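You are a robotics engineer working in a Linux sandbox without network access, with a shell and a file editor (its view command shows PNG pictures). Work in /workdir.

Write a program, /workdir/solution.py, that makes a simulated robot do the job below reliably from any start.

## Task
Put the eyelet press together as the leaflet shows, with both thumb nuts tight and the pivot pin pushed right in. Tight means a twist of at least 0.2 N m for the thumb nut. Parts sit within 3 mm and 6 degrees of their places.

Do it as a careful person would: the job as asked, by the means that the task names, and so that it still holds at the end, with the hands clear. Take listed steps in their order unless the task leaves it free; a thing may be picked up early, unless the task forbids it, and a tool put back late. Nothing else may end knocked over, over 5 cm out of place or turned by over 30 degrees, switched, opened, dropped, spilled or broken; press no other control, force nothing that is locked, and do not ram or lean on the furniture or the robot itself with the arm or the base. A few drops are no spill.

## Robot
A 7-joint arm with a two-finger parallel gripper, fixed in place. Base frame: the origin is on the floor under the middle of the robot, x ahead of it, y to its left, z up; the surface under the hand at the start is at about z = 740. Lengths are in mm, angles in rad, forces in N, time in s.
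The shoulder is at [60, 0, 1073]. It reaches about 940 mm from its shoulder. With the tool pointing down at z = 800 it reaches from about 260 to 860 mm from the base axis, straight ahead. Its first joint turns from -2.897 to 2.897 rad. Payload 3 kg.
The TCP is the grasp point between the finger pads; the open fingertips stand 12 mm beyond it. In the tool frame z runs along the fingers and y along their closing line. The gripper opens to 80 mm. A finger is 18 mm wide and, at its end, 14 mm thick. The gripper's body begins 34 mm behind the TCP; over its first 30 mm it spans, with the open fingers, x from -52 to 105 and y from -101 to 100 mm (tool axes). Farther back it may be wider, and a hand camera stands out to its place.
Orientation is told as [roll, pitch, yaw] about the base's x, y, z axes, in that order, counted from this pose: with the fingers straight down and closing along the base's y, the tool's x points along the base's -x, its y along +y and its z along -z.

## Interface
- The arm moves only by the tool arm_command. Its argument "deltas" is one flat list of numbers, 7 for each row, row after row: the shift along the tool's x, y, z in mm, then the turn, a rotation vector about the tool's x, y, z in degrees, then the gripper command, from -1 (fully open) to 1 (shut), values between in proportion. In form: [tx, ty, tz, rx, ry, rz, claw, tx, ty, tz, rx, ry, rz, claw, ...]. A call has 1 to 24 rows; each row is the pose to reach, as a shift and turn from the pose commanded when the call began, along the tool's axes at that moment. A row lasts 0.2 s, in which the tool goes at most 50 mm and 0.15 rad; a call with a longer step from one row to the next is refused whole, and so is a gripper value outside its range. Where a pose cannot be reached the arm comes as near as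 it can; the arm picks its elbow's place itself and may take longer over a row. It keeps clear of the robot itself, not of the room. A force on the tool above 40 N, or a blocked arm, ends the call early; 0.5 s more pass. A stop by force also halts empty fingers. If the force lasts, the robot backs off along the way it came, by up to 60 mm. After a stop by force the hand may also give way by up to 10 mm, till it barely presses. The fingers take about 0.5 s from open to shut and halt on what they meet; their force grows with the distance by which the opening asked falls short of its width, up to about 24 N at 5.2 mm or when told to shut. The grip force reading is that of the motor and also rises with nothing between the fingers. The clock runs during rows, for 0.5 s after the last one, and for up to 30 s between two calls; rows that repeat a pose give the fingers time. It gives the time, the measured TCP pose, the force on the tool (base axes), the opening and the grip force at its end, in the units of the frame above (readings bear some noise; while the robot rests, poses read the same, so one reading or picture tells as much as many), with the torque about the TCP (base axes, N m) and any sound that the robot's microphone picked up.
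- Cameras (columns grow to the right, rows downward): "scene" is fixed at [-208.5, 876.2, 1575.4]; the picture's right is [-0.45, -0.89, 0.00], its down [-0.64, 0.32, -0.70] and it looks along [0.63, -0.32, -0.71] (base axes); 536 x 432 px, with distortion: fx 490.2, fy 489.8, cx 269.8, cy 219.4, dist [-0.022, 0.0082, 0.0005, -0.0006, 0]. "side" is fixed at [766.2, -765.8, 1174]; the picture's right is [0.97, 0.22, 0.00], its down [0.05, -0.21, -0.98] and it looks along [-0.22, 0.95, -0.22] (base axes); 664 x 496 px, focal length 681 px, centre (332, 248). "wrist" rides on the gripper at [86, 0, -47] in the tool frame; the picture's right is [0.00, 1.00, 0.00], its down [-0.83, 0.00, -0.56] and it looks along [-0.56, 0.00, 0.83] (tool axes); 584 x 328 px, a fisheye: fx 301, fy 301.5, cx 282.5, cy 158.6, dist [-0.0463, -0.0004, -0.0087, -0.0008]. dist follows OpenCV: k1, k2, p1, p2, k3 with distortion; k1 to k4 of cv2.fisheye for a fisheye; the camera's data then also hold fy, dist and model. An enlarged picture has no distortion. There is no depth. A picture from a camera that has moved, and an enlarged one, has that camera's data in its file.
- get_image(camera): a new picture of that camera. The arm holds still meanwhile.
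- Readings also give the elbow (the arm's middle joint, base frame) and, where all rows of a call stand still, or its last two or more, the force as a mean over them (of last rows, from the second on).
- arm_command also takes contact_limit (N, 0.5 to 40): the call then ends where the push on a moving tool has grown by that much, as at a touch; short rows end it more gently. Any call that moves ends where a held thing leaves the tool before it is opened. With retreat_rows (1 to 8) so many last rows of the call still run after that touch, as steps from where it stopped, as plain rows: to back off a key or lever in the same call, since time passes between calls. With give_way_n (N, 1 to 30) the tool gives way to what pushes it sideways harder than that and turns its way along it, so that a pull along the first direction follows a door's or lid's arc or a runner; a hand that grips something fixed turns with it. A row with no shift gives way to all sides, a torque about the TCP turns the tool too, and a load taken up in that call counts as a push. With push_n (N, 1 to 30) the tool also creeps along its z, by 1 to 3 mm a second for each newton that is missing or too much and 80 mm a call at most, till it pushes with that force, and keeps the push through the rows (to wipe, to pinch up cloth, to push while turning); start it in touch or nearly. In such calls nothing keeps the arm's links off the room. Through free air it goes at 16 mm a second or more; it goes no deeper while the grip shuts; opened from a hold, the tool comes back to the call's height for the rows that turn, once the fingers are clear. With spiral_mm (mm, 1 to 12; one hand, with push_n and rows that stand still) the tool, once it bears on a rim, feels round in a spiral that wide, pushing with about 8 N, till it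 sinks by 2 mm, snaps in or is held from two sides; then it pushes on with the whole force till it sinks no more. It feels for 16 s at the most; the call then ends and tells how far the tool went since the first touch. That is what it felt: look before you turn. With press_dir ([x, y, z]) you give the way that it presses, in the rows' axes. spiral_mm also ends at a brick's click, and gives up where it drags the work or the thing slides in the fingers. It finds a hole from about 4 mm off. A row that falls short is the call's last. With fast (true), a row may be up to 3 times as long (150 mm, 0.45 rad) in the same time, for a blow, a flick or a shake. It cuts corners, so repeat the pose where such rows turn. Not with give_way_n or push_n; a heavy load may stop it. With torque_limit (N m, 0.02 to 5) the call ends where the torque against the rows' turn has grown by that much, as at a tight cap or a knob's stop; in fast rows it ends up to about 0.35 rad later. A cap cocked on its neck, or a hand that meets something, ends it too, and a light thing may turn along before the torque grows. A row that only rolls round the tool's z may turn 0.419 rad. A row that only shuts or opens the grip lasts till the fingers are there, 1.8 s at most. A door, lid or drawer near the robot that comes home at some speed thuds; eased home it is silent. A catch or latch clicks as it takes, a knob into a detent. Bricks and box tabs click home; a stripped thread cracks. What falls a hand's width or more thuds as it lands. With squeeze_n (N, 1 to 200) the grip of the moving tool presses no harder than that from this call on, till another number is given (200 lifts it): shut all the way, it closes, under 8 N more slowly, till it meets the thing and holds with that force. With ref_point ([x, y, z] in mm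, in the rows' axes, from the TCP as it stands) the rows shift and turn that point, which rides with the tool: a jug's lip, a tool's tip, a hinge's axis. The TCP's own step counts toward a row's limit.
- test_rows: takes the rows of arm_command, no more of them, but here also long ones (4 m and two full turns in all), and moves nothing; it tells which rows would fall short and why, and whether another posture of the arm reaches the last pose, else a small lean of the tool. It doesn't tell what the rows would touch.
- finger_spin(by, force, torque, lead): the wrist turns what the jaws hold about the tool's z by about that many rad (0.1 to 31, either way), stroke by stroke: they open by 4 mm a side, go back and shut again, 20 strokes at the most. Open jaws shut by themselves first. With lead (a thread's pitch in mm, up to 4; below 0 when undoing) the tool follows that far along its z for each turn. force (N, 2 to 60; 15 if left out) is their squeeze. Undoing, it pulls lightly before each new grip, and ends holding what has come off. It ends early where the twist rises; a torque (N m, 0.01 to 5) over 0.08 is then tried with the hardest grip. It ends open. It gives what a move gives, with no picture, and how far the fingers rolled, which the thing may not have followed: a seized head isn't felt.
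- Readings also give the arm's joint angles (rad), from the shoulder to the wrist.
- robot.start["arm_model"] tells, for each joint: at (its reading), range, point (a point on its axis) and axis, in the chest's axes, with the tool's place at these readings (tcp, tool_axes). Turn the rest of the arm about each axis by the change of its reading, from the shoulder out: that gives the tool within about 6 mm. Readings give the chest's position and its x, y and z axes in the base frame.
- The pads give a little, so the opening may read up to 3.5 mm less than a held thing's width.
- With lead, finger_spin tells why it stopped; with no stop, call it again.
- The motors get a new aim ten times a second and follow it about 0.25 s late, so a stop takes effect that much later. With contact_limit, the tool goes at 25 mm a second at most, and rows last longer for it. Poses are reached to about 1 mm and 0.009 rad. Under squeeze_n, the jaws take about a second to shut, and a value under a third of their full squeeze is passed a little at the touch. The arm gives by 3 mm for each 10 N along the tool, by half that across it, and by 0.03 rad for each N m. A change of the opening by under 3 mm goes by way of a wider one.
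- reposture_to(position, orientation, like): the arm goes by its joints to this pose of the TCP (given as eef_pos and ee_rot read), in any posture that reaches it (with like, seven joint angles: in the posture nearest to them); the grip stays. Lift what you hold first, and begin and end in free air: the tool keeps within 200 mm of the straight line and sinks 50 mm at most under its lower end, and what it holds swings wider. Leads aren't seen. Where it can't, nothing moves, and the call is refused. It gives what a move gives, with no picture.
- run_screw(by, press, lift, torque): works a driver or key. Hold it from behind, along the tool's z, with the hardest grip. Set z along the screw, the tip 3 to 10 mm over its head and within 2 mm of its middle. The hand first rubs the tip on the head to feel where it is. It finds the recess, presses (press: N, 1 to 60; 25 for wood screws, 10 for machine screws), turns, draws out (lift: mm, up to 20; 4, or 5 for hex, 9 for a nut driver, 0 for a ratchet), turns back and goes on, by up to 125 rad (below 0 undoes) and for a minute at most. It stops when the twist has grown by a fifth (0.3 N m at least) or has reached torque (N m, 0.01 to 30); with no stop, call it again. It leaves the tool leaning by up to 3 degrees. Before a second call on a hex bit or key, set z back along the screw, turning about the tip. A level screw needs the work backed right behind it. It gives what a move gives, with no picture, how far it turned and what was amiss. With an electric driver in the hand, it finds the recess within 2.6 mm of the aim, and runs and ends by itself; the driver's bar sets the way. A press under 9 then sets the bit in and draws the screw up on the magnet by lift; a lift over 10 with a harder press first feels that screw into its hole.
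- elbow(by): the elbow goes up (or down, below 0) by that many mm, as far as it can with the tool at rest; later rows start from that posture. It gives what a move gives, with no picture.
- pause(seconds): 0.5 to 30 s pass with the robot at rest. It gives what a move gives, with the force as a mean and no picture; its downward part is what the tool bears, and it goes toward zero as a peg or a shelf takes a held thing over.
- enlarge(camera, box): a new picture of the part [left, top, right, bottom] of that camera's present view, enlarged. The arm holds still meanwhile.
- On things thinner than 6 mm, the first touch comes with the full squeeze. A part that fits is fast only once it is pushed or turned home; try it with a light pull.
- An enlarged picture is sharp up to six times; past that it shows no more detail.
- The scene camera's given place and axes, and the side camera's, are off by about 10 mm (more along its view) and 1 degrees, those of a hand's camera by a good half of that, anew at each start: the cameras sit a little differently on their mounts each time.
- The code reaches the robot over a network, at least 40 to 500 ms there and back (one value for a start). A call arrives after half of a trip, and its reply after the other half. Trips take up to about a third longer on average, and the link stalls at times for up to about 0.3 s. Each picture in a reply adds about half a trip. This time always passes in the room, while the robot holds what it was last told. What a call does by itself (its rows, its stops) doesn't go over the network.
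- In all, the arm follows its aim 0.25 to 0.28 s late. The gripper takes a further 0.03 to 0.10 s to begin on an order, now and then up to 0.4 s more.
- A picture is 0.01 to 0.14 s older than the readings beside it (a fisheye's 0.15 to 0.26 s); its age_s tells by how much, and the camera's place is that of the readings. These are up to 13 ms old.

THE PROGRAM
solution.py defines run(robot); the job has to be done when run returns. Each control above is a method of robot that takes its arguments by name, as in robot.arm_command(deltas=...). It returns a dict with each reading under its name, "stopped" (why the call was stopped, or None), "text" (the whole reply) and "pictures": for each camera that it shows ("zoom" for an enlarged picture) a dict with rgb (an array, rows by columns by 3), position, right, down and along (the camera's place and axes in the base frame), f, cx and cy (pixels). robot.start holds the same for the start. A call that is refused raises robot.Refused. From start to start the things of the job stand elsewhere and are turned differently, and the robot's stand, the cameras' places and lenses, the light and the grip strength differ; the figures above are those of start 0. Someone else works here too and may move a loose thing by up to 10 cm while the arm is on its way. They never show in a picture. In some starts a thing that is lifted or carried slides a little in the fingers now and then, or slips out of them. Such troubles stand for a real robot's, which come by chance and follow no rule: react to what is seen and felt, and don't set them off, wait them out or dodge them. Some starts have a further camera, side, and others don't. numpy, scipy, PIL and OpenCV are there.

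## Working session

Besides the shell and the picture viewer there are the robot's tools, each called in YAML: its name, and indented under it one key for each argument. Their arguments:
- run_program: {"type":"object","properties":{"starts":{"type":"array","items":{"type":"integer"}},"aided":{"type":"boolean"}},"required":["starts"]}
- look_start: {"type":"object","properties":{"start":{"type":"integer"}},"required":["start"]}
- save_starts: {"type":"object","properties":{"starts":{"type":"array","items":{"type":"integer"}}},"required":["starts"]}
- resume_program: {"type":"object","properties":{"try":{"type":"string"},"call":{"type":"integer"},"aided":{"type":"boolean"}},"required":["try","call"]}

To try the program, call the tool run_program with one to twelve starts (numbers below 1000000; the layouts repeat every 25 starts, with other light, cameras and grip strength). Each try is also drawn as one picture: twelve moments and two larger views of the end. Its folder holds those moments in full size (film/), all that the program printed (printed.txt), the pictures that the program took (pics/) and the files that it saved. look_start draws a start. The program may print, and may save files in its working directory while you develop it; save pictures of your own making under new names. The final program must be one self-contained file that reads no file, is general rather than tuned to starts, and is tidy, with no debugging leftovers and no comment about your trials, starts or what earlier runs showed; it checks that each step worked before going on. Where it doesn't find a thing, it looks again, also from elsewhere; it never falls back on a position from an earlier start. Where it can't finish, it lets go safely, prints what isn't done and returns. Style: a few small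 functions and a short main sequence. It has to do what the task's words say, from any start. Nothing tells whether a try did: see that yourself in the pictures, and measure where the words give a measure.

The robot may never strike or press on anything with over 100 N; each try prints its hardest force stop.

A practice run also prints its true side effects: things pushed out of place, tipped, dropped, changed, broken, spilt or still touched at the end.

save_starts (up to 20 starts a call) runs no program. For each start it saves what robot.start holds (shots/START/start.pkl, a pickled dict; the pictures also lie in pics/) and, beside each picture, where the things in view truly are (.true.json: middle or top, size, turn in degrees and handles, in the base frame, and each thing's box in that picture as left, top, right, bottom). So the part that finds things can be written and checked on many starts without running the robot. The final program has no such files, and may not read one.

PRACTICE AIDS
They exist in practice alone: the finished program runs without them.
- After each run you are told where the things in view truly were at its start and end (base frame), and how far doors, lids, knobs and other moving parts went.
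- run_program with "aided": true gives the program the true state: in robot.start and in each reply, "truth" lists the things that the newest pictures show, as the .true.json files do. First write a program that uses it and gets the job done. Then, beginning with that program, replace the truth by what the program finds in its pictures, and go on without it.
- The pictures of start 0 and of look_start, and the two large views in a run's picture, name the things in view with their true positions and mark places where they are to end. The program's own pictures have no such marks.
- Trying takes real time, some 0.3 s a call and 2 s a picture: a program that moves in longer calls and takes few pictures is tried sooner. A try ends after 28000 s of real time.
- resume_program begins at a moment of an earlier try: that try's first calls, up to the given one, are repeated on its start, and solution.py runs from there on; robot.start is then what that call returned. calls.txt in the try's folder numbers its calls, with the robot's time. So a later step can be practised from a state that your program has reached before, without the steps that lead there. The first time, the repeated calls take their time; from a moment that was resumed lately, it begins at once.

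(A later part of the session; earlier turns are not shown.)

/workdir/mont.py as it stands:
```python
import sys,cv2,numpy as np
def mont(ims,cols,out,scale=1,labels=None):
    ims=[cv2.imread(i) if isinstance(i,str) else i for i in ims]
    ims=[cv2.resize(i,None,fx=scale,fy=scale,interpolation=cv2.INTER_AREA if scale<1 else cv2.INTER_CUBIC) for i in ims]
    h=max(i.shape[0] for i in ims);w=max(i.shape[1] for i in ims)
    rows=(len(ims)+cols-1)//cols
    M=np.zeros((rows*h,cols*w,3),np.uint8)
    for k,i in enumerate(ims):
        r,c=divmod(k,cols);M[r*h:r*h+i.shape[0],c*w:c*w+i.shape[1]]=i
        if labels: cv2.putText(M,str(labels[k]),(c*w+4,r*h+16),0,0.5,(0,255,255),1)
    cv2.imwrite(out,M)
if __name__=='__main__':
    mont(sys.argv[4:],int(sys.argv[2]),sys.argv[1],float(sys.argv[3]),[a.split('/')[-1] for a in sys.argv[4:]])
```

```bash
cd /workdir && cut -c1-260 runs/013_start3/out.txt | grep -v settle | head -190
```

```text
0 0s ===== die real 0
10 12s search base [(np.float64(0.3), array([591.,  49., 739.])), (np.float64(0.14), array([586.,  89., 739.])), (np.float64(0.12), array([583., 111., 739.]))]
21 30s mount [-3.91  2.86  0.15] 739.6
21 30s search leaflet [(np.float64(0.25), array([826., 482., 741.])), (np.float64(0.23), array([817., 383., 741.])), (np.float64(0.19), array([1036.,  -31.,  741.])), (np.float64(0.17), array([1036.,   31.,  741.]))]
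21 30s search narrow tray [(np.float64(0.3), array([ 667., -191.,  740.])), (np.float64(0.24), array([ 670., -191.,  740.])), (np.float64(0.17), array([662., 308., 740.])), (np.float64(0.17), array([662., 308., 740.]))]
21 30s search wide tray [(np.float64(0.37), array([663., 323., 740.])), (np.float64(0.34), array([663., 323., 740.])), (np.float64(0.21), array([ 667., -208.,  744.])), (np.float64(0.2), array([ 667., -174.,  744.]))]
21 30s search head [(np.float64(0.47), array([663., 324., 744.])), (np.float64(0.13), array([679., 325., 744.])), (np.float64(0.1), array([641., 328., 744.])), (np.float64(0.09), array([663., 354., 744.]))]
21 30s search column [(np.float64(0.49), array([824.,  36., 740.])), (np.float64(0.47), array([824.,  36., 740.])), (np.float64(0.06), array([657., 264., 744.]))]
23 54s [0] identify column score 0.52 at [823.88  35.68 767.1 ]
23 54s search lever [(np.float64(0.2), array([ 743., -233.,  744.])), (np.float64(0.11), array([ 735., -233.,  744.]))]
23 54s search gauge [(np.float64(0.39), array([502., 381., 745.])), (np.float64(0.31), array([499., 382., 748.])), (np.float64(0.18), array([ 612., -637.,  741.]))]
25 63s [1] identify gauge score 0.47 at [499.75 381.25 763.26]
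25 63s search nut 1 [(np.float64(0.4), array([ 613., -202.,  744.])), (np.float64(0.38), array([ 504., -347.,  740.])), (np.float64(0.1), array([862., 223., 740.])), (np.float64(0.08), array([873., 204., 740.]))]
27 69s [2] identify nut 1 score 0.5 at [ 612.99 -203.    751.69]
27 69s search nut 2 [(np.float64(0.38), array([ 504., -347.,  740.])), (np.float64(0.1), array([862., 223., 740.])), (np.float64(0.08), array([873., 204., 740.])), (np.float64(0.07), array([873., 229., 740.]))]
27 69s search ram [(np.float64(0.26), array([698.,  10., 748.])), (np.float64(0.2), array([ 608., -694.,  756.])), (np.float64(0.18), array([960., 232., 756.])), (np.float64(0.15), array([1032.,  186.,  754.]))]
29 77s [3] identify ram score 0.43 at [679.89 -10.06 745.89]
29 77s search pin [(np.float64(0.35), array([ 662., -227.,  750.])), (np.float64(0.19), array([1016.,  304.,  750.])), (np.float64(0.18), array([1036.,  168.,  750.])), (np.float64(0.15), array([ 725., -632.,  750.]))]
29 77s search die [(np.float64(0.37), array([ 534., -222.,  740.])), (np.float64(0.17), array([1021.,  307.,  740.])), (np.float64(0.17), array([964., 267., 740.])), (np.float64(0.15), array([ 611., -273.,  744.]))]
31 88s [4] identify die score 0.55 at [ 532.03 -221.55  754.1 ]
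31 88s search spring [(np.float64(0.28), array([ 613., -274.,  744.])), (np.float64(0.19), array([965., 270., 740.])), (np.float64(0.18), array([833., 543., 740.])), (np.float64(0.16), array([949., 225., 740.]))]
33 94s [5] identify spring score 0.38 at [ 611.65 -273.72  754.47]
35 98s [6] identify spring score 0.04 at [961.97 265.94 750.4 ]
37 103s [7] identify spring score 0.12 at [834.14 544.63 750.4 ]
39 107s [8] identify spring score 0.04 at [950.92 226.81 750.4 ]
39 107s [9] survey {'base': [594, 50, 802], 'leaflet': [903, 481, 871], 'narrow tray': [667, -191, 762], 'wide tray': [663, 323, 746], 'head': [663, 324, 780], 'column': [824, 36, 767], 'lever': [743, -227, 808], 'gauge': [500, 381, 763], 'nut 1': [613, -203, 
43 116s [10] locate die score 0.49 moved [-0.03 -0.19  0.07] [0.   0.   2.11]
43 116s plan die cost 3.59 0.0 0.0 at [ 0.  0. 27.] z [ 0.  0. -1.] x [-1.  0.  0.]
46 124s [11] last die score 0.49 moved [ 0.4  -0.38 -0.06] [ 0.   -0.    1.62]
52 134s   down [-0.1  -0.19  0.24] [ 0.1  0.9 -0.3] None
54 137s   shut 20 18.9 21.9 [0.3 0.2 0.9]
55 140s   lifted 18.9 [-0.1  0.6  0.1] [0.04, -0.01, 0.01]
59 149s [12] hold die score 0.43 moved [-0.89 -0.29 -0.48] [ 0.95 -0.42  0.02]
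60 149s [13] press base score 0.41 moved [0.1  0.22 0.05] [ 0.    0.01 -0.  ]
68 162s   push 6.1 [0.37 0.16 7.11] [-0.61 -0.83 -0.6 ] None
69 163s   push 4 [0.48 0.25 3.01] [-0.3   0.84  0.1 ] None
70 166s   push -2 [ 0.44 -0.05 -0.09] [-0.25  0.43  2.3 ] None
75 176s [14] seated die score 0.56 moved [-0.07  0.18 -0.47] [-0.24 -0.15  0.02]
75 176s ===== gauge real 235
79 186s [15] locate gauge score 0.55 moved [ 0.26 -0.36  0.47] [-0.32  0.07  0.01]
79 186s plan gauge cost 6.03 0.2 0.98 at [-59.91   0.    14.83] z [ 0.17  0.   -0.98] x [-0.98  0.   -0.17]
82 193s [16] last gauge score 0.56 moved [-0.44 -0.37  0.45] [ 0.06 -0.32 -0.01]
86 201s   down [-0.25  0.11  0.12] [-0.1  0.8  0.2] None
88 204s   shut 34 33.4 22.1 [ 0.9 -0.1  0.2]
89 207s   lifted 33.4 [ 0.8  1.3 -0.9] [0.05, 0.03, 0.0]
93 217s [17] hold gauge score 0.28 moved [-0.43 -0.11 -2.14] [ 0.03 -1.52  0.08]
94 217s [18] press base score 0.49 moved [ 1.03 -0.1   0.02] [0.   0.   0.04]
102 230s   push 100.2 [ 0.24 -0.04 99.92] [-1.52  0.79  0.1 ] None
104 238s   push 4 [ 0.07 -0.17  3.92] [-2.09 -1.46 -0.3 ] None
105 240s   push -2 [0.01 0.26 2.02] [1.74 1.9  0.4 ] stopped in row 6: the force on the tool changed by as much as was asked; the commanded pose now lies on the row's line, as far along as the tool got
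110 249s [19] seated gauge score 0.47 moved [-0.26 -0.21  1.07] [-0.18 -0.01 -0.06]
110 249s ===== column real 315
114 257s [20] locate column score 0.59 moved [ 0.47 -0.19 -0.  ] [-0.   -0.    0.01]
114 257s plan column cost 1.94 0.0 4.3 at [ 0.  0. 54.] z [ 0.  0. -1.] x [-1.  0.  0.]
117 264s [21] last column score 0.58 moved [ 0.09 -0.52  0.02] [ 0.   -0.    0.01]
122 274s   down [-0.09  0.76 -0.33] [-0.2  0.6 -0.2] None
124 276s   shut 34 33.9 21.9 [-1.8  0.1 -0.2]
125 279s   lifted 33.9 [-1.2 -0.2 -5. ] [0.04, -0.01, 0.01]
129 287s [22] hold column score 0.55 moved [-0.3   0.28 -0.17] [ 0.06 -0.24  0.17]
130 287s [23] press base score 0.38 moved [-2.97  0.13  0.02] [ 0.   -0.    0.01]
138 299s   push 94.2 [ 1.26 -0.08 98.68] [ 1.1  -0.04  1.8 ] stopped in row 8: the force on the tool changed by as much as was asked; the commanded pose now lies on the row's line, as far along as the tool got
138 299s   STUCK
139 304s   push 4 [ 1.23 -0.05 53.58] [ 0.31  0.06 -0.9 ] stopped in row 18: the force on the tool changed by as much as was asked; the commanded pose now lies on the row's line, as far along as the tool got
140 306s   push -2 [ 1.46  0.12 51.68] [-1.34 -0.24  0.5 ] stopped in row 6: the force on the tool changed by as much as was asked; the commanded pose now lies on the row's line, as far along as the tool got
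145 313s [24] seated column score 0.4 moved [0.8  0.34 3.57] [-0.31  1.38 -0.09]
145 313s ===== head real 392
149 322s [25] locate head score 0.49 moved [-0.12 -0.51  0.07] [ 0.   -0.01  0.12]
149 322s plan head cost 2.88 0.59 0.38 at [ 1.56  0.   25.86] z [-0.17  0.   -0.98] x [-0.98  0.    0.17]
152 334s [26] last head score 0.51 moved [-0.62 -0.41 -0.05] [ 0.   -0.    0.06]
159 346s   down [-0.16 -0.48  0.65] [-0.8  0.5 -0.5] None
161 348s   shut 34 34.2 21.9 [-0.6 -0.6  0.1]
162 351s   lifted 34.2 [-0.9  0.  -5.5] [-0.03, 0.01, 0.03]
166 362s [27] hold head score 0.39 moved [-0.36 -0.35 -0.21] [-0.34  0.1  -0.24]
167 362s [28] press base score 0.0 moved [0. 0. 0.] [ 0.  0. -0.]
175 374s   push 39.2 [ 0.81  0.39 44.81] [-0.89  0.11  0.4 ] stopped in row 6: the force on the tool changed by as much as was asked; the commanded pose now lies on the row's line, as far along as the tool got
175 374s   STUCK
176 377s   push 4 [ 1.8   0.73 26.91] [ 4.12  0.7  -1.3 ] stopped in row 8: the force on the tool changed by as much as was asked; the commanded pose now lies on the row's line, as far along as the tool got
177 379s   push -2 [ 1.68  0.6  25.41] [ 0.24 -0.53  0.2 ] stopped in row 6: the force on the tool changed by as much as was asked; the commanded pose now lies on the row's line, as far along as the tool got
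182 389s [29] seated head score 0.52 moved [ 0.21 -0.43 -0.41] [-0.05 -1.89  0.24]
182 389s ===== nut 1 real 478
186 399s [30] locate nut 1 score 0.53 moved [0.2  0.23 0.  ] [ 0.   -0.   -1.35]
186 399s plan nut 1 cost 3.07 0.0 0.3 at [ 0.  0. 15.] z [ 0.  0. -1.] x [-1.  0.  0.]
189 406s [31] last nut 1 score 0.41 moved [ 0.24 -0.65  0.  ] [0.   0.   1.12]
194 416s   down [-0.34 -0.16 -0.18] [-0.5 -0.9  0.1] None
196 418s   shut 26 25.3 22.0 [-0.3  0.2  0.1]
197 421s   lifted 25.3 [0.6 0.  0.4] [0.02, -0.02, 0.03]
201 429s [32] hold nut 1 score 0.55 moved [ 0.46  0.01 -1.26] [-0.06 -0.49  0.01]
202 429s [33] press base score 0.36 moved [2.51 0.24 0.01] [ 0.   -0.   -0.07]
210 443s   push 13.4 [-0.57 -0.08 14.57] [ 0.88 -1.01  0.1 ] stopped in row 12: the force on the tool changed by as much as was asked; the commanded pose now lies on the row's line, as far along as the tool got
211 505s   spin 11.77 time_s: 505.4
eef_pos: [589.7, 81.7, 868.0]
ee_rot: [-0.003, 0.004, -2.164]
wrist_force: [0.4, -0.1, -0.2]
mean force: [0.05, -0.02, 0.21]
wrist_torque: [0.03, -0.01, 0.02]
grip_width: 39.3
finger_force: 0.0
joint angles: [0.749, 0.351, -0.579, 2.264, 0.346, 0.609, 2.073]
elbow: [220.2, 86.0, 1346.6]
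chest position: [-0.1, 0.1, 1073.1]
chest axes: [[1.0, 0.0, 0.0], [0.0, 1.0, 0.0], [0.0, 0.0, 1.0]]
fingers rolled: 19.548
strokes: 7
212 574s   spin 8.57 time_s: 574.2
eef_pos: [589.3, 81.4, 864.8]
ee_rot: [-0.002, 0.009, -2.178]
wrist_force: [0.6, -0.3, -0.4]
mean force: [-0.1, 0.0, 0.02]
wrist_torque: [0.0, 0.01, -0.01]
grip_width: 38.5
finger_force: 0.0
joint angles: [0.756, 0.36, -0.586, 2.267, 0.367, 0.597, 2.073]
elbow: [219.9, 86.8, 1344.6]
chest position: [-0.1, 0.1, 1073.1]
chest axes: [[1.0, 0.0, 0.0], [0.0, 1.0, 0.0], [0.0, 0.0, 1.0]]
fingers rolled: 18.85
strokes: 7
213 602s   spin 39.16 time_s: 601.9
eef_pos: [590.0, 81.5, 895.4]
ee_rot: [-0.01, -0.011, 0.976]
wrist_force: [-1.2, -0.5, 4.0]
wrist_torque: [-0.1, -0.12, -0.03]
grip_width: 79.8
finger_force: 0.1
joint angles: [0.213, 0.229, -0.059, 2.281, 0.023, 0.616, -0.838]
elbow: [209.4, 27.5, 1364.3]
chest position: [-0.2, 0.1, 1073.1]
chest axes: [[1.0, 0.0, 0.0001], [0.0, 1.0, 0.0], [-0.0001, 0.0, 1.0]]
stopped: the force on the tool changed by as much as was asked; the commanded pose is now the measured one
fingers rolled: 0.0
strokes: 0
218 608s [34] seated nut 1 score 0.04 moved [ 0.04 -0.16  2.53] [ 0.33  0.04 -0.01]
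218 608s ===== nut 2 real 695
222 618s [35] locate nut 2 score 0.59 moved [-0.85  0.18 -0.03] [-0.  -0.   1.6]
222 618s plan nut 2 cost 3.07 0.0 0.0 at [ 0.  0. 15.] z [ 0.  0. -1.] x [-1.  0.  0.]
225 624s [36] last nut 2 score 0.46 moved [ 0.11 -0.36  0.03] [-0.    0.   -0.65]
230 633s   down [ 0.34  0.35 -0.35] [ 0.8 -1.   0.8] None
232 636s   shut 26 24.8 21.7 [ 0.  -1.   1.3]
233 639s   lifted 24.8 [ 0.4 -1.1 -0.6] [0.03, -0.02, -0.03]
237 647s [37] hold nut 2 score 0.55 moved [ 0.01  0.11 -1.01] [ 0.05 -0.31  0.  ]
238 647s [38] press base score 0.04 moved [ 3.56 -1.14 -0.  ] [ 0.   -0.    4.69]
246 660s   push 13.4 [-0.01  0.18 17.92] [-0.72  0.45  0.6 ] stopped in row 9: the force on the tool changed by as much as was asked; the commanded pose now lies on the row's line, as far along as the tool got
247 683s   spin 15.72 time_s: 683.1
eef_pos: [576.1, 139.9, 873.0]
ee_rot: [-0.007, 0.002, 0.986]
wrist_force: [-0.5, 0.0, 0.4]
mean force: [-0.06, -0.05, -0.07]
wrist_torque: [-0.02, -0.01, -0.01]
grip_width: 0.1
finger_force: 3.4
joint angles: [0.511, 0.284, -0.239, 2.279, 0.11, 0.585, -0.796]
elbow: [215.8, 65.0, 1355.0]
chest position: [-0.1, 0.1, 1073.1]
chest axes: [[1.0, 0.0, 0.0], [0.0, 1.0, 0.0], [0.0, 0.0, 1.0]]
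heard: thud
fingers rolled: 4.712
strokes: 2
stopped: the grip shut on nothing
252 690s [39] seated nut 2 score 0.03 moved [ 0.04 -0.04  2.02] [ 0.11  0.05 -0.  ]
252 690s ===== spring real 791
256 698s [40] locate spring score 0.42 moved [-0.23 -0.33  0.01] [-0.   -0.    2.35]
256 698s plan spring cost 2.66 0.08 0.38 at [ 0.87  0.   19.92] z [-0.17  0.   -0.98] x [-0.98  0.    0.17]
259 704s [41] last spring score 0.45 moved [-0.36  0.1  -0.01] [0.   0.   0.59]
263 713s   down [ 0.64 -0.37  0.18] [0.4 0.1 0.4] None
265 715s   shut 23.3 23.2 22.0 [-0.4  0.5  1.2]
266 718s   lifted 23.2 [ 1.3  0.  -0.3] [-0.01, -0.02, -0.02]
270 727s [42] hold spring score 0.44 moved [-0.76  0.18  3.22] [-0.15 -3.15 -0.35]
271 727s [43] press head score 0.08 moved [0.58 0.01 0.  ] [-0.   0.  -1.1]
279 740s   push -1.5 [ 0.41 -0.57 -1.72] [0.06 0.29 0.8 ] None
284 750s [44] seated spring score 0.09 moved [0.32 0.01 2.88] [-0.18  0.48  0.01]
284 750s ===== ram real 860
288 758s [45] locate ram score 0.1 moved [ 1.75 -1.21  4.01] [-9.37 10.32 -5.75]
298 773s search leaflet [(np.float64(0.24), array([825., 480., 741.])), (np.float64(0.22), array([1036.,  -28.,  741.])), (np.float64(0.22), array([816., 381., 741.])), (np.float64(0.22), array([1025.,  -72.,  741.]))]
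298 773s search narrow tray [(np.float64(0.4), array([ 667., -191.,  740.])), (np.float64(0.3), array([ 667., -191.,  740.])), (np.float64(0.19), array([661., 337., 740.])), (np.float64(0.19), array([661., 307., 740.]))]
298 773s search wide tray [(np.float64(0.44), array([661., 322., 740.])), (np.float64(0.37), array([661., 325., 740.])), (np.float64(0.19), array([ 667., -174.,  744.])), (np.float64(0.18), array([663., 327., 740.]))]
298 773s search lever [(np.float64(0.25), array([ 742., -233.,  744.])), (np.float64(0.1), array([ 733., -234.,  744.])), (np.float64(0.09), array([ 759., -241.,  744.]))]
298 773s search ram [(np.float64(0.21), array([ 607., -695.,  757.])), (np.float64(0.19), array([757., -46., 756.])), (np.float64(0.19), array([996., 243., 755.])), (np.float64(0.16), array([1032.,  187.,  754.]))]
300 797s [46] identify ram score 0.03 at [ 618.6  -717.36  750.61]
302 802s [47] identify ram score 0.54 at [734.13 -59.96 748.84]
302 802s search pin [(np.float64(0.4), array([ 662., -227.,  751.])), (np.float64(0.19), array([1014.,  304.,  750.])), (np.float64(0.18), array([1036.,  169.,  750.])), (np.float64(0.17), array([ 724., -627.,  750.]))]
302 802s [48] survey {'base': [594, 55, 802], 'die': [608, -10, 776], 'gauge': [588, 86, 773], 'column': [583, 112, 790], 'head': [592, 64, 854], 'nut 1': [588, 85, 852], 'nut 2': [577, 139, 852], 'spring': [606, -9, 854], 'leaflet': [902, 480, 871], 'narrow t
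306 816s [49] locate ram score 0.54 moved [-0.27  0.04  0.23] [-0.28  2.13 -1.07]
306 816s plan ram cost 5.19 0.69 3.54 at [-11.26   0.    13.5 ] z [ 0.87  0.   -0.5 ] x [-0.5   0.   -0.87]
309 824s [50] last ram score 0.47 moved [ 0.23  0.16 -0.2 ] [-0.46  0.82 -0.37]
315 835s   down [-0.56 -0.36 -0.29] [ 0.5  1.2 -1.3] None
317 837s   shut 26 23.9 21.7 [0.3 1.  0.2]
318 840s   lifted 23.9 [ 0.9  0.9 -1.6] [0.03, -0.01, 0.02]
322 851s [51] hold ram score 0.53 moved [ 0.12 -0.16 -0.38] [0.59 0.44 0.81]
323 851s [52] press head score 0.06 moved [9.58 1.29 0.  ] [-0.    0.   -0.66]
331 864s   push 59 [-0.22 -0.24 59.22] [-0.95 -0.24  1.1 ] None
```

View /workdir/runs/013_start3/film.png

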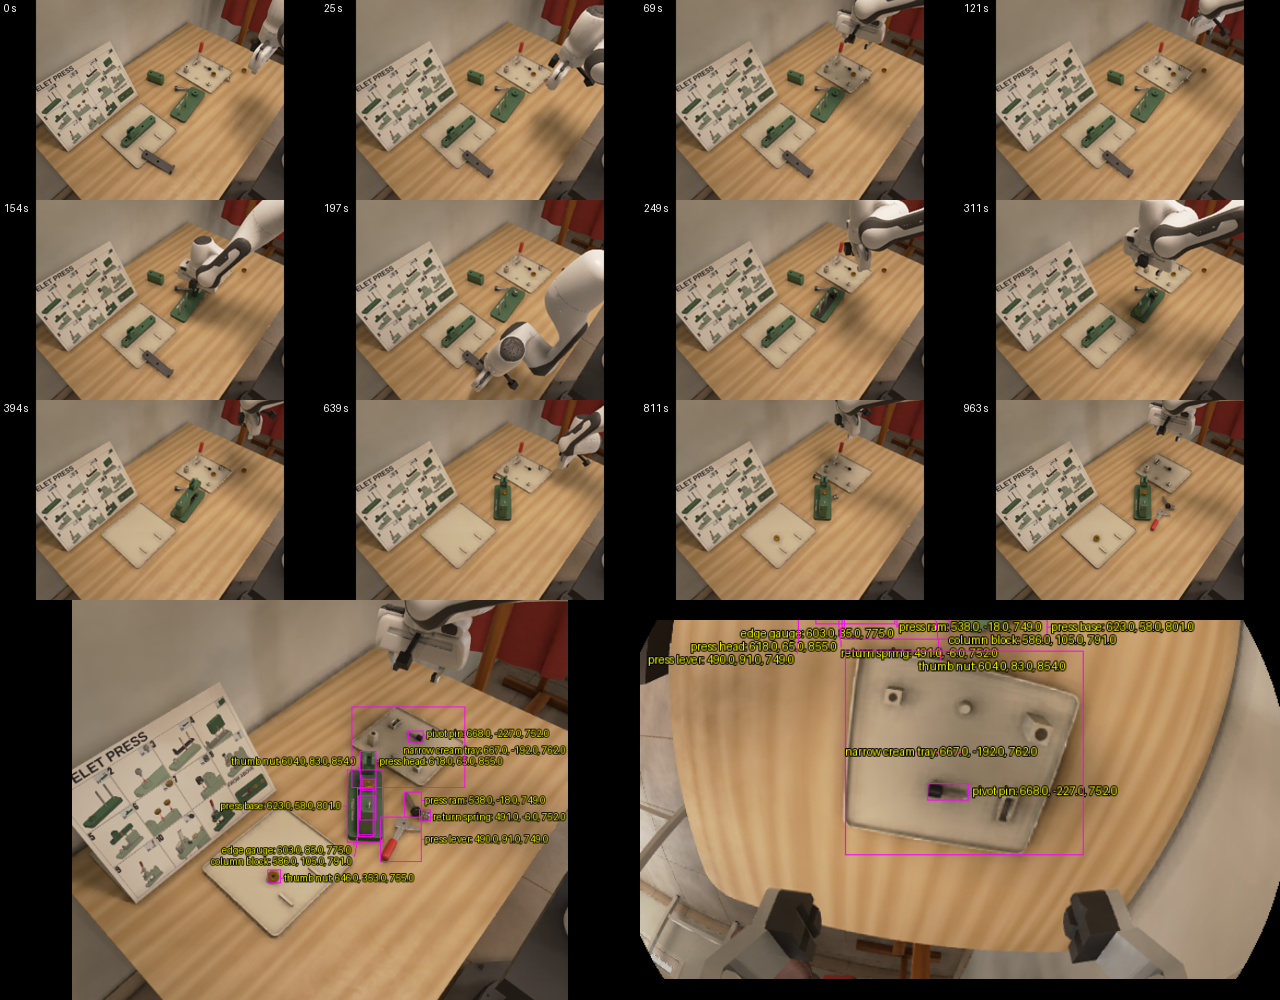

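```bash
cd /workdir && for s in 12; do grep -v -E "settle|search|identify|^(eef|ee_rot|wrist_force|joint|elbow|chest|finger_force)" runs/013_start$s/out.txt | sed 's/: the force on the tool changed by as much as was asked.*//' | cut -c1-170 | head -190; done; tail -22 runs/013_start14/out.txt | cut -c1-200; tail -12 runs/013_start3/out.txt | cut -c1-200
```

```text
0 0s ===== die real 0
22 27s mount [ 7.43 -0.6  -6.75] 739.54
36 89s [10] survey {'base': [647, 59, 802], 'leaflet': [903, 380, 871], 'narrow tray': [663, -186, 762], 'wide tray': [664, 314, 746], 'head': [674, 300, 780], 'column': 
40 96s [11] locate die score 0.55 moved [-0.49 -0.05 -0.07] [ 0.   -0.    0.82]
40 96s plan die cost 3.59 0.0 0.0 at [ 0.  0. 27.] z [ 0.  0. -1.] x [-1.  0.  0.]
43 107s [12] last die score 0.53 moved [-0.72  0.24  0.07] [0.   0.   0.99]
47 115s   down [0.79 0.19 1.16] [1.1 0.5 0.4] None
49 117s   shut 20 18.6 38.1 [ 0.3  0.  -1.1]
50 120s   lifted 18.6 [0.5 0.1 0.1] [0.02, 0.03, -0.01]
54 132s [13] hold die score 0.43 moved [-1.04  0.22 -0.28] [-0.05 -0.41 -0.16]
55 132s [14] press base score 0.4 moved [-0.35  0.56 -0.01] [ 0.01 -0.    0.23]
63 144s   push 6.1 [0.6  0.18 9.4 ] [0.71 2.33 0.09] stopped in row 10
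63 144s   STUCK
64 145s   push 4 [0.15 0.44 9.79] [ 0.16 -1.39  2.  ] stopped in row 2
65 147s   push -2 [0.25 0.34 9.69] [-0.62  0.37 -1.5 ] stopped in row 4
70 155s [15] seated die score 0.55 moved [ 0.19 -0.28 -0.63] [ 0.27  0.25 -0.  ]
70 155s ===== gauge real 219
74 162s [16] locate gauge score 0.28 moved [-0.4  -0.99  1.13] [-1.36  1.47  0.04]
74 162s plan gauge cost 7.2 0.3 0.69 at [-67.6   0.   27. ] z [ 0.  0. -1.] x [-1.  0.  0.]
77 169s [17] last gauge score 0.37 moved [-0.32  1.4  -0.66] [ 0.46 -0.26  0.01]
81 177s   down [ 0.51  0.66 -0.31] [ 0.4 -0.1 -0.2] None
83 179s   shut 28 27.6 38.4 [ 0.2  0.5 -0.6]
84 182s   lifted 27.6 [ 0.5  0.2 -0.8] [0.01, -0.05, 0.0]
88 192s [18] hold gauge score 0.37 moved [-0.31  0.03  0.11] [-1.    0.46  0.38]
89 192s [19] press base score 0.47 moved [-0.06 -0.58 -0.  ] [-0.    0.   -0.24]
94 201s   push 100.2 [-0.18  0.95 99.86] [-0.3  -0.11  0.3 ] None
96 209s   push 4 [-0.65 -0.43  4.4 ] [ 0.81 -0.16  0.9 ] None
97 211s   push -2 [-0.87 -0.04  3.6 ] [-0.27 -0.61  0.2 ] stopped in row 5
102 220s [20] seated gauge score 0.43 moved [0.73 0.46 1.06] [-0.05  0.26 -0.06]
102 220s ===== column real 302
106 229s [21] locate column score 0.52 moved [ 0.12 -0.4  -0.03] [ 0.   -0.    0.05]
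106 229s plan column cost 1.94 0.0 4.3 at [ 0.  0. 54.] z [ 0.  0. -1.] x [-1.  0.  0.]
109 236s [22] last column score 0.57 moved [0.48 0.44 0.03] [-0.   -0.   -0.02]
114 244s   down [0.9  0.14 0.58] [ 0.8 -0.6 -0.7] None
116 247s   shut 34 33.6 37.9 [-0.4 -0.8 -1.2]
117 250s   lifted 33.6 [-0.2 -1.4 -4.3] [0.0, 0.0, 0.02]
121 258s [23] hold column score 0.52 moved [-0.39  0.16 -0.5 ] [ 0.04 -0.11 -0.17]
122 258s [24] press base score 0.44 moved [ 0.6  -0.35 -0.  ] [0.   0.   0.03]
130 270s   push 94.2 [-0.26 -0.36 93.47] [ 0.75 -1.17 -0.2 ] None
132 277s   push 4 [-0.46  0.33  4.37] [-0.27 -0.71  1.  ] None
133 279s   push -2 [-0.16  0.24  2.47] [0.6  0.13 0.2 ] stopped in row 7
138 287s [25] seated column score 0.49 moved [0.18 0.93 0.79] [ 0.27  0.64 -0.14]
138 287s ===== head real 382
142 297s [26] locate head score 0.43 moved [-1.09 -0.23 -0.04] [ 0.01 -0.01  0.37]
142 297s plan head cost 2.88 0.08 0.38 at [ 1.56  0.   25.86] z [-0.17  0.   -0.98] x [-0.98  0.    0.17]
145 306s [27] last head score 0.53 moved [-0.13  0.62  0.05] [ 0.   -0.   -0.03]
154 319s   down [ 0.85  0.32 -0.29] [ 1.1 -0.3 -0.2] None
156 322s   shut 34 34.0 38.2 [-0.7 -1.2  1.1]
157 324s   lifted 34.0 [-0.4 -0.1 -5.1] [0.03, 0.02, 0.01]
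161 333s [28] hold head score 0.43 moved [-0.23  0.12 -0.51] [ 0.23 -0.16  0.36]
162 333s [29] press base score 0.04 moved [-0.55  0.15  0.  ] [-0.   -0.   -0.06]
170 346s   push 39.2 [-0.45  0.29 39.27] [-0.39 -0.11  1.2 ] None
171 348s   push 4 [-0.26  0.37 26.97] [-0.14  0.79 -0.9 ] stopped in row 6
173 357s   push -2 [0.18 0.06 1.87] [ 0.04 -0.79  2.7 ] stopped in row 17
178 367s [30] seated head score 0.48 moved [-0.45  0.46  0.99] [ 0.06 -2.06  0.31]
178 367s ===== nut 1 real 478
182 374s [31] locate nut 1 score 0.45 moved [-0.04 -0.03 -0.02] [-0.    0.   -1.02]
182 374s plan nut 1 cost 4.46 0.0 0.3 at [ 0.  0. 23.] z [ 0.  0. -1.] x [-1.  0.  0.]
185 380s [32] last nut 1 score 0.43 moved [0.48 0.18 0.02] [ 0.  -0.  -1.6]
189 388s   down [ 0.29 -0.51 -0.49] [0.5 0.2 0. ] None
191 390s   shut 26 23.8 38.1 [-0.3 -0.2 -0.1]
192 393s   lifted 23.8 [-0.6 -1.2 -1.9] [0.03, 0.01, 0.01]
196 401s [33] hold nut 1 score 0.5 moved [ 0.15 -0.56 -1.14] [ 0.51 -0.1   0.08]
197 401s [34] press base score 0.37 moved [0.69 0.19 0.01] [-0.01 -0.    0.14]
205 413s   push 13.4 [-0.69 -0.39 13.22] [-0.63  0.78  0.5 ] None
206 475s   spin 10.41 time_s: 474.9
mean force: [-0.2, -0.36, -0.21]
wrist_torque: [-0.01, 0.02, 0.02]
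grip_width: 38.3
fingers rolled: 16.581
strokes: 6
207 541s   spin 7.13 time_s: 540.9
mean force: [-0.44, 0.11, -0.19]
wrist_torque: [0.01, -0.01, 0.02]
grip_width: 37.7
fingers rolled: 12.235
strokes: 6
208 605s   spin 6.31 time_s: 605.1
mean force: [-0.53, 0.4, 0.33]
wrist_torque: [0.02, -0.01, 0.02]
grip_width: 38.6
fingers rolled: 16.93
strokes: 6
209 636s   spin 4.56 time_s: 635.6
mean force: [-0.2, -0.1, -0.07]
wrist_torque: [0.02, 0.0, 0.01]
grip_width: 38.8
fingers rolled: 0.82
strokes: 2
stopped: the twist at the wrist rose to the torque asked for
214 644s [35] seated nut 1 score 0.46 moved [-1.34  1.78  6.36] [-3.17 -2.07  0.  ]
214 644s ===== nut 2 real 739
218 652s [36] locate nut 2 score 0.53 moved [ 1.18  1.08 -0.01] [-0.    0.    3.19]
218 652s plan nut 2 cost 3.07 0.0 0.0 at [ 0.  0. 15.] z [ 0.  0. -1.] x [-1.  0.  0.]
221 659s [37] last nut 2 score 0.48 moved [-0.52  0.05  0.01] [ 0.   -0.   -1.43]
229 671s   down [-0.2  -0.24  0.94] [ 0.3 -0.3 -0.3] None
231 674s   shut 26 25.1 38.4 [-1.2  0.6 -0.5]
232 676s   lifted 25.1 [-0.8  1.  -1.7] [-0.02, -0.01, -0.03]
236 684s [38] hold nut 2 score 0.52 moved [ 0.51 -0.18 -0.88] [ 0.08 -0.31 -0.01]
237 684s [39] press base score 0.12 moved [ 1.38  1.26 -0.  ] [-0.   -0.   -1.28]
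241 691s   push 13.4 [-0.07 -0.27 20.19] [ 0.26 -0.89 -0.3 ] stopped in row 6
242 712s   spin 16.49 time_s: 712.5
mean force: [0.93, -0.38, 0.11]
wrist_torque: [0.02, -0.02, 0.03]
grip_width: 7.0
heard: thud
fingers rolled: 1.571
strokes: 2
stopped: the grip shut on nothing
247 721s [40] seated nut 2 score 0.04 moved [ 0.14 -0.26 -0.72] [ 0.41  0.24 -0.03]
247 721s ===== spring real 826
251 727s [41] locate spring score 0.36 moved [-0.02  1.25 -0.01] [ 0.   -0.    1.36]
251 727s plan spring cost 2.66 0.08 0.38 at [ 0.87  0.   19.92] z [-0.17  0.   -0.98] x [-0.98  0.    0.17]
254 734s [42] last spring score 0.39 moved [-0.07  1.17  0.01] [-0.   -0.    2.05]
259 743s   down [1.7  0.59 0.14] [ 0.2 -1.3  0.8] None
261 745s   shut 23.3 22.6 38.1 [-0.2 -0.6 -0.3]
262 748s   lifted 22.6 [0.4 0.3 0.3] [0.03, 0.0, 0.0]
266 755s [43] hold spring score 0.38 moved [-0.77  0.89  3.47] [-0.44  1.48 -1.01]
267 755s [44] press head score 0.21 moved [-1.36  0.87  0.01] [0.   0.01 2.52]
271 762s   push -1.5 [0.36 0.35 1.03] [ 1.73 -1.37 -0.5 ] stopped in row 10
271 762s   STUCK
276 771s [45] seated spring score 0.45 moved [ 0.2  -0.32  0.98] [ 0.37 -0.59  0.01]
276 771s ===== ram real 894
280 780s [46] locate ram score 0.52 moved [ 0.02  0.57 -2.22] [ 1.91 -0.49 -1.6 ]
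280 780s plan ram cost 4.11 0.9 2.94 at [ 4.33  0.   15.5 ] z [-0.87  0.   -0.5 ] x [-0.5   0.    0.87]
283 790s [47] last ram score 0.53 moved [-0.26  0.55  1.05] [-0.25 -0.36  0.17]
292 803s   down [0.48 0.45 1.12] [ 0.   0.6 -0.4] None
294 806s   shut 26 24.6 38.0 [-0.6  0.4 -0.2]
295 808s   lifted 24.6 [ 0.6  0.6 -1.1] [-0.02, 0.01, 0.01]
299 816s [48] hold ram score 0.43 moved [-6.47  2.74 -1.66] [-0.63 -6.46 -2.96]
300 816s [49] press head score 0.27 moved [-0.54  0.98 -0.  ] [0.   0.   0.31]
308 828s   push 59 [-0.37  0.27 60.29] [ 0.42 -0.99  2.4 ] None
309 829s   push 4 [-0.05  0.3  60.2 ] [-0.92  1.28 -1.  ] stopped in row 3
310 831s   push -2 [-0.    0.35 60.29] [ 0.4 -0.3 -0.7] stopped in row 5
315 838s [50] seated ram score 0.14 moved [ 0.04 -0.05 -0.4 ] [ 0.03 -0.06  0.01]
315 838s ===== lever real 977
319 845s [51] locate lever score 0.29 moved [ 0.55  0.15 -0.  ] [-0.   -0.01  0.53]
319 845s plan lever cost 2.13 0.0 0.0 at [ 19.52   0.   116.52] z [-0.01  0.   -1.  ] x [ 1.   -0.   -0.01]
322 853s [52] last lever score 0.26 moved [-0.13  0.77  0.  ] [-0.   -0.   -1.31]
331 866s   down [-0.54  0.01  0.94] [0.4 0.7 0.6] None
333 869s   shut 20.6 20.3 38.2 [0.  0.4 0.1]
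334 872s   lifted 20.3 [ 0.3  0.4 -1. ] [0.01, 0.03, -0.02]
338 878s [53] hold lever score 0.32 moved [ 1.47 -0.32 -1.07] [-0.03  0.61  1.11]
339 878s [54] press head score 0.32 moved [ 0.54 -0.9   0.01] [-0.   -0.   -0.24]
347 890s   push 18.7 [-0.14  0.09 20.31] [-0.68 -0.81  2.8 ] None
348 892s   push 4 [-0.47  0.1   5.63] [-0.09 -0.5   1.1 ] None
349 894s   push -2 [-0.7   0.14  5.27] [ 1.08  1.11 -2.9 ] stopped in row 5
353 898s [55] seated lever score 0.18 moved [-1.06 -0.97  2.05] [ 1.24 -0.88  1.11]
353 898s ===== pin real 1061
357 907s [56] locate pin score 0.49 moved [ 0.88 -0.04 -5.17] [-0.02  3.11 -0.48]
357 907s plan pin cost 4.33 0.09 2.71 at [10.83  0.   15.91] z [-0.98  0.   -0.17] x [-0.17  0.    0.98]
360 913s [57] last pin score 0.47 moved [-0.08  0.44  0.36] [ 0.13  0.21 -0.19]
369 926s   down [-0.09  0.28  0.1 ] [ 1.4 -0.7  0. ] None
371 928s   shut 16 14.7 37.7 [ 1.1 -0.4 -1.4]
372 931s   lifted 14.7 [ 0.8 -0.9 -0.5] [0.0, -0.05, -0.03]
376 939s [58] hold pin score 0.32 moved [-1.26 -0.22 -2.19] [-0.35 -5.14  1.43]
377 939s [59] press head score 0.22 moved [-0.86  2.76  0.  ] [-0.    0.   -0.67]
380 944s   push 24.1 [ 0.21 -0.06 31.68] [-0.51  0.8  -0.29] stopped in row 2
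380 944s   STUCK
381 945s   push 4 [-0.01 -0.18 31.  ] [ 0.2   0.1  -0.11] stopped in row 3
382 947s   push -2 [ 0.34 -0.38 29.29] [ 0.79 -0.3  -0.32] stopped in row 5
387 956s [60] seated pin score 0.14 moved [-0.04 -0.02  1.17] [-0.33 -0.13 -0.01]
387 956s end real 1134
61 128s    settle [-0.04 -0.65  0.01] [ 0.13 -0.12  0.19]
62 128s    settle [-0.24  0.85  0.11] [ 0.13 -0.12  0.19]
63 130s    settle [ 0.26 -0.25  0.41] [ 0.13 -0.12  0.19]
65 133s   push 6.1 [ 0.62 -0.09  5.99] [-0.04 -0.28  0.4 ] None
66 134s   push 4 [ 0.4  -0.04  4.19] [-0.13  0.52 -0.3 ] None
67 137s   push -2 [ 0.26 -0.13 -0.01] [ 0.16  0.98 -0.2 ] stopped in row 9: the force on the tool changed by as much as was asked; the commanded pose now lies on the row's line, as far along as the to
72 145s [11] seated die score 0.54 moved [-0.19 -0.05 -0.33] [ 0.14 -0.14  0.  ]
72 145s ===== gauge real 199
76 152s [12] locate gauge score 0.46 moved [-0.6   0.3   0.05] [0.11 0.02 0.07]
76 152s plan gauge cost 5.4 inf inf at [-58.   0.   7.] z [ 0.  0. -1.] x [-1.  0.  0.]
76 152s Traceback (most recent call last):
  File "solution.py", line 1160, in run
    try: main(spy)
         ~~~~^^^^^
  File "solution.py", line 1110, in run
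    fit_part(bench, name)
    ~~~~~~~~^^^^^^^^^^^^^
  File "solution.py", line 1091, in fit_part
    raise Trouble("there is no way to hold it")
<run_path>.Trouble: there is no way to hold it

76 152s end real 210
    ~~~~~~~~^^^^^^^^^^^^^
  File "solution.py", line 1093, in fit_part
    take(bench, name, views, grasp, width)
    ~~~~^^^^^^^^^^^^^^^^^^^^^^^^^^^^^^^^^^
  File "solution.py", line 997, in take
    bench.travel(bench.over(tool))
    ~~~~~~~~~~~~^^^^^^^^^^^^^^^^^^
  File "solution.py", line 812, in travel
    raise Trouble("out of reach")
<run_path>.Trouble: out of reach

377 962s end real 1123
```

```bash
cd /workdir && ls runs/013_start12 | head -80 | tr '\n' ' ' && python mont.py m.png 4 0.66 runs/013_start12/v013*.jpg runs/013_start12/v014*.jpg runs/013_start12/v018*.jpg runs/013_start12/v019*.jpg runs/013_start12/v023*.jpg runs/013_start12/v024*.jpg runs/013_start12/v028*.jpg runs/013_start12/v029*.jpg runs/013_start12/v033*.jpg runs/013_start12/v034*.jpg runs/013_start12/v030*.jpg runs/013_start12/v035*.jpg
```

```text
calls.txt film film.png log.pkl out.txt pics printed.txt s010_scene.jpg solution.py v000_identify_column.jpg v001_identify_lever.jpg v002_identify_lever.jpg v003_identify_gauge.jpg v004_identify_gauge.jpg v005_identify_gauge.jpg v006_identify_gauge.jpg v007_identify_nut1.jpg v008_identify_die.jpg v009_identify_die.jpg v011_locate_die.jpg v012_last_die.jpg v013_hold_die.jpg v014_press_base.jpg v015_seated_die.jpg v016_locate_gauge.jpg v017_last_gauge.jpg v018_hold_gauge.jpg v019_press_base.jpg v020_seated_gauge.jpg v021_locate_column.jpg v022_last_column.jpg v023_hold_column.jpg v024_press_base.jpg v025_seated_column.jpg v026_locate_head.jpg v027_last_head.jpg v028_hold_head.jpg v029_press_base.jpg v030_seated_head.jpg v031_locate_nut1.jpg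 v032_last_nut1.jpg v033_hold_nut1.jpg v034_press_base.jpg v035_seated_nut1.jpg v036_locate_nut2.jpg v037_last_nut2.jpg v038_hold_nut2.jpg v039_press_base.jpg v040_seated_nut2.jpg v041_locate_spring.jpg v042_last_spring.jpg v043_hold_spring.jpg v044_press_head.jpg v045_seated_spring.jpg v046_locate_ram.jpg v047_last_ram.jpg v048_hold_ram.jpg v049_press_head.jpg v050_seated_ram.jpg v051_locate_lever.jpg v052_last_lever.jpg v053_hold_lever.jpg v054_press_head.jpg v055_seated_lever.jpg v056_locate_pin.jpg v057_last_pin.jpg v058_hold_pin.jpg v059_press_head.jpg v060_seated_pin.jpg 
```

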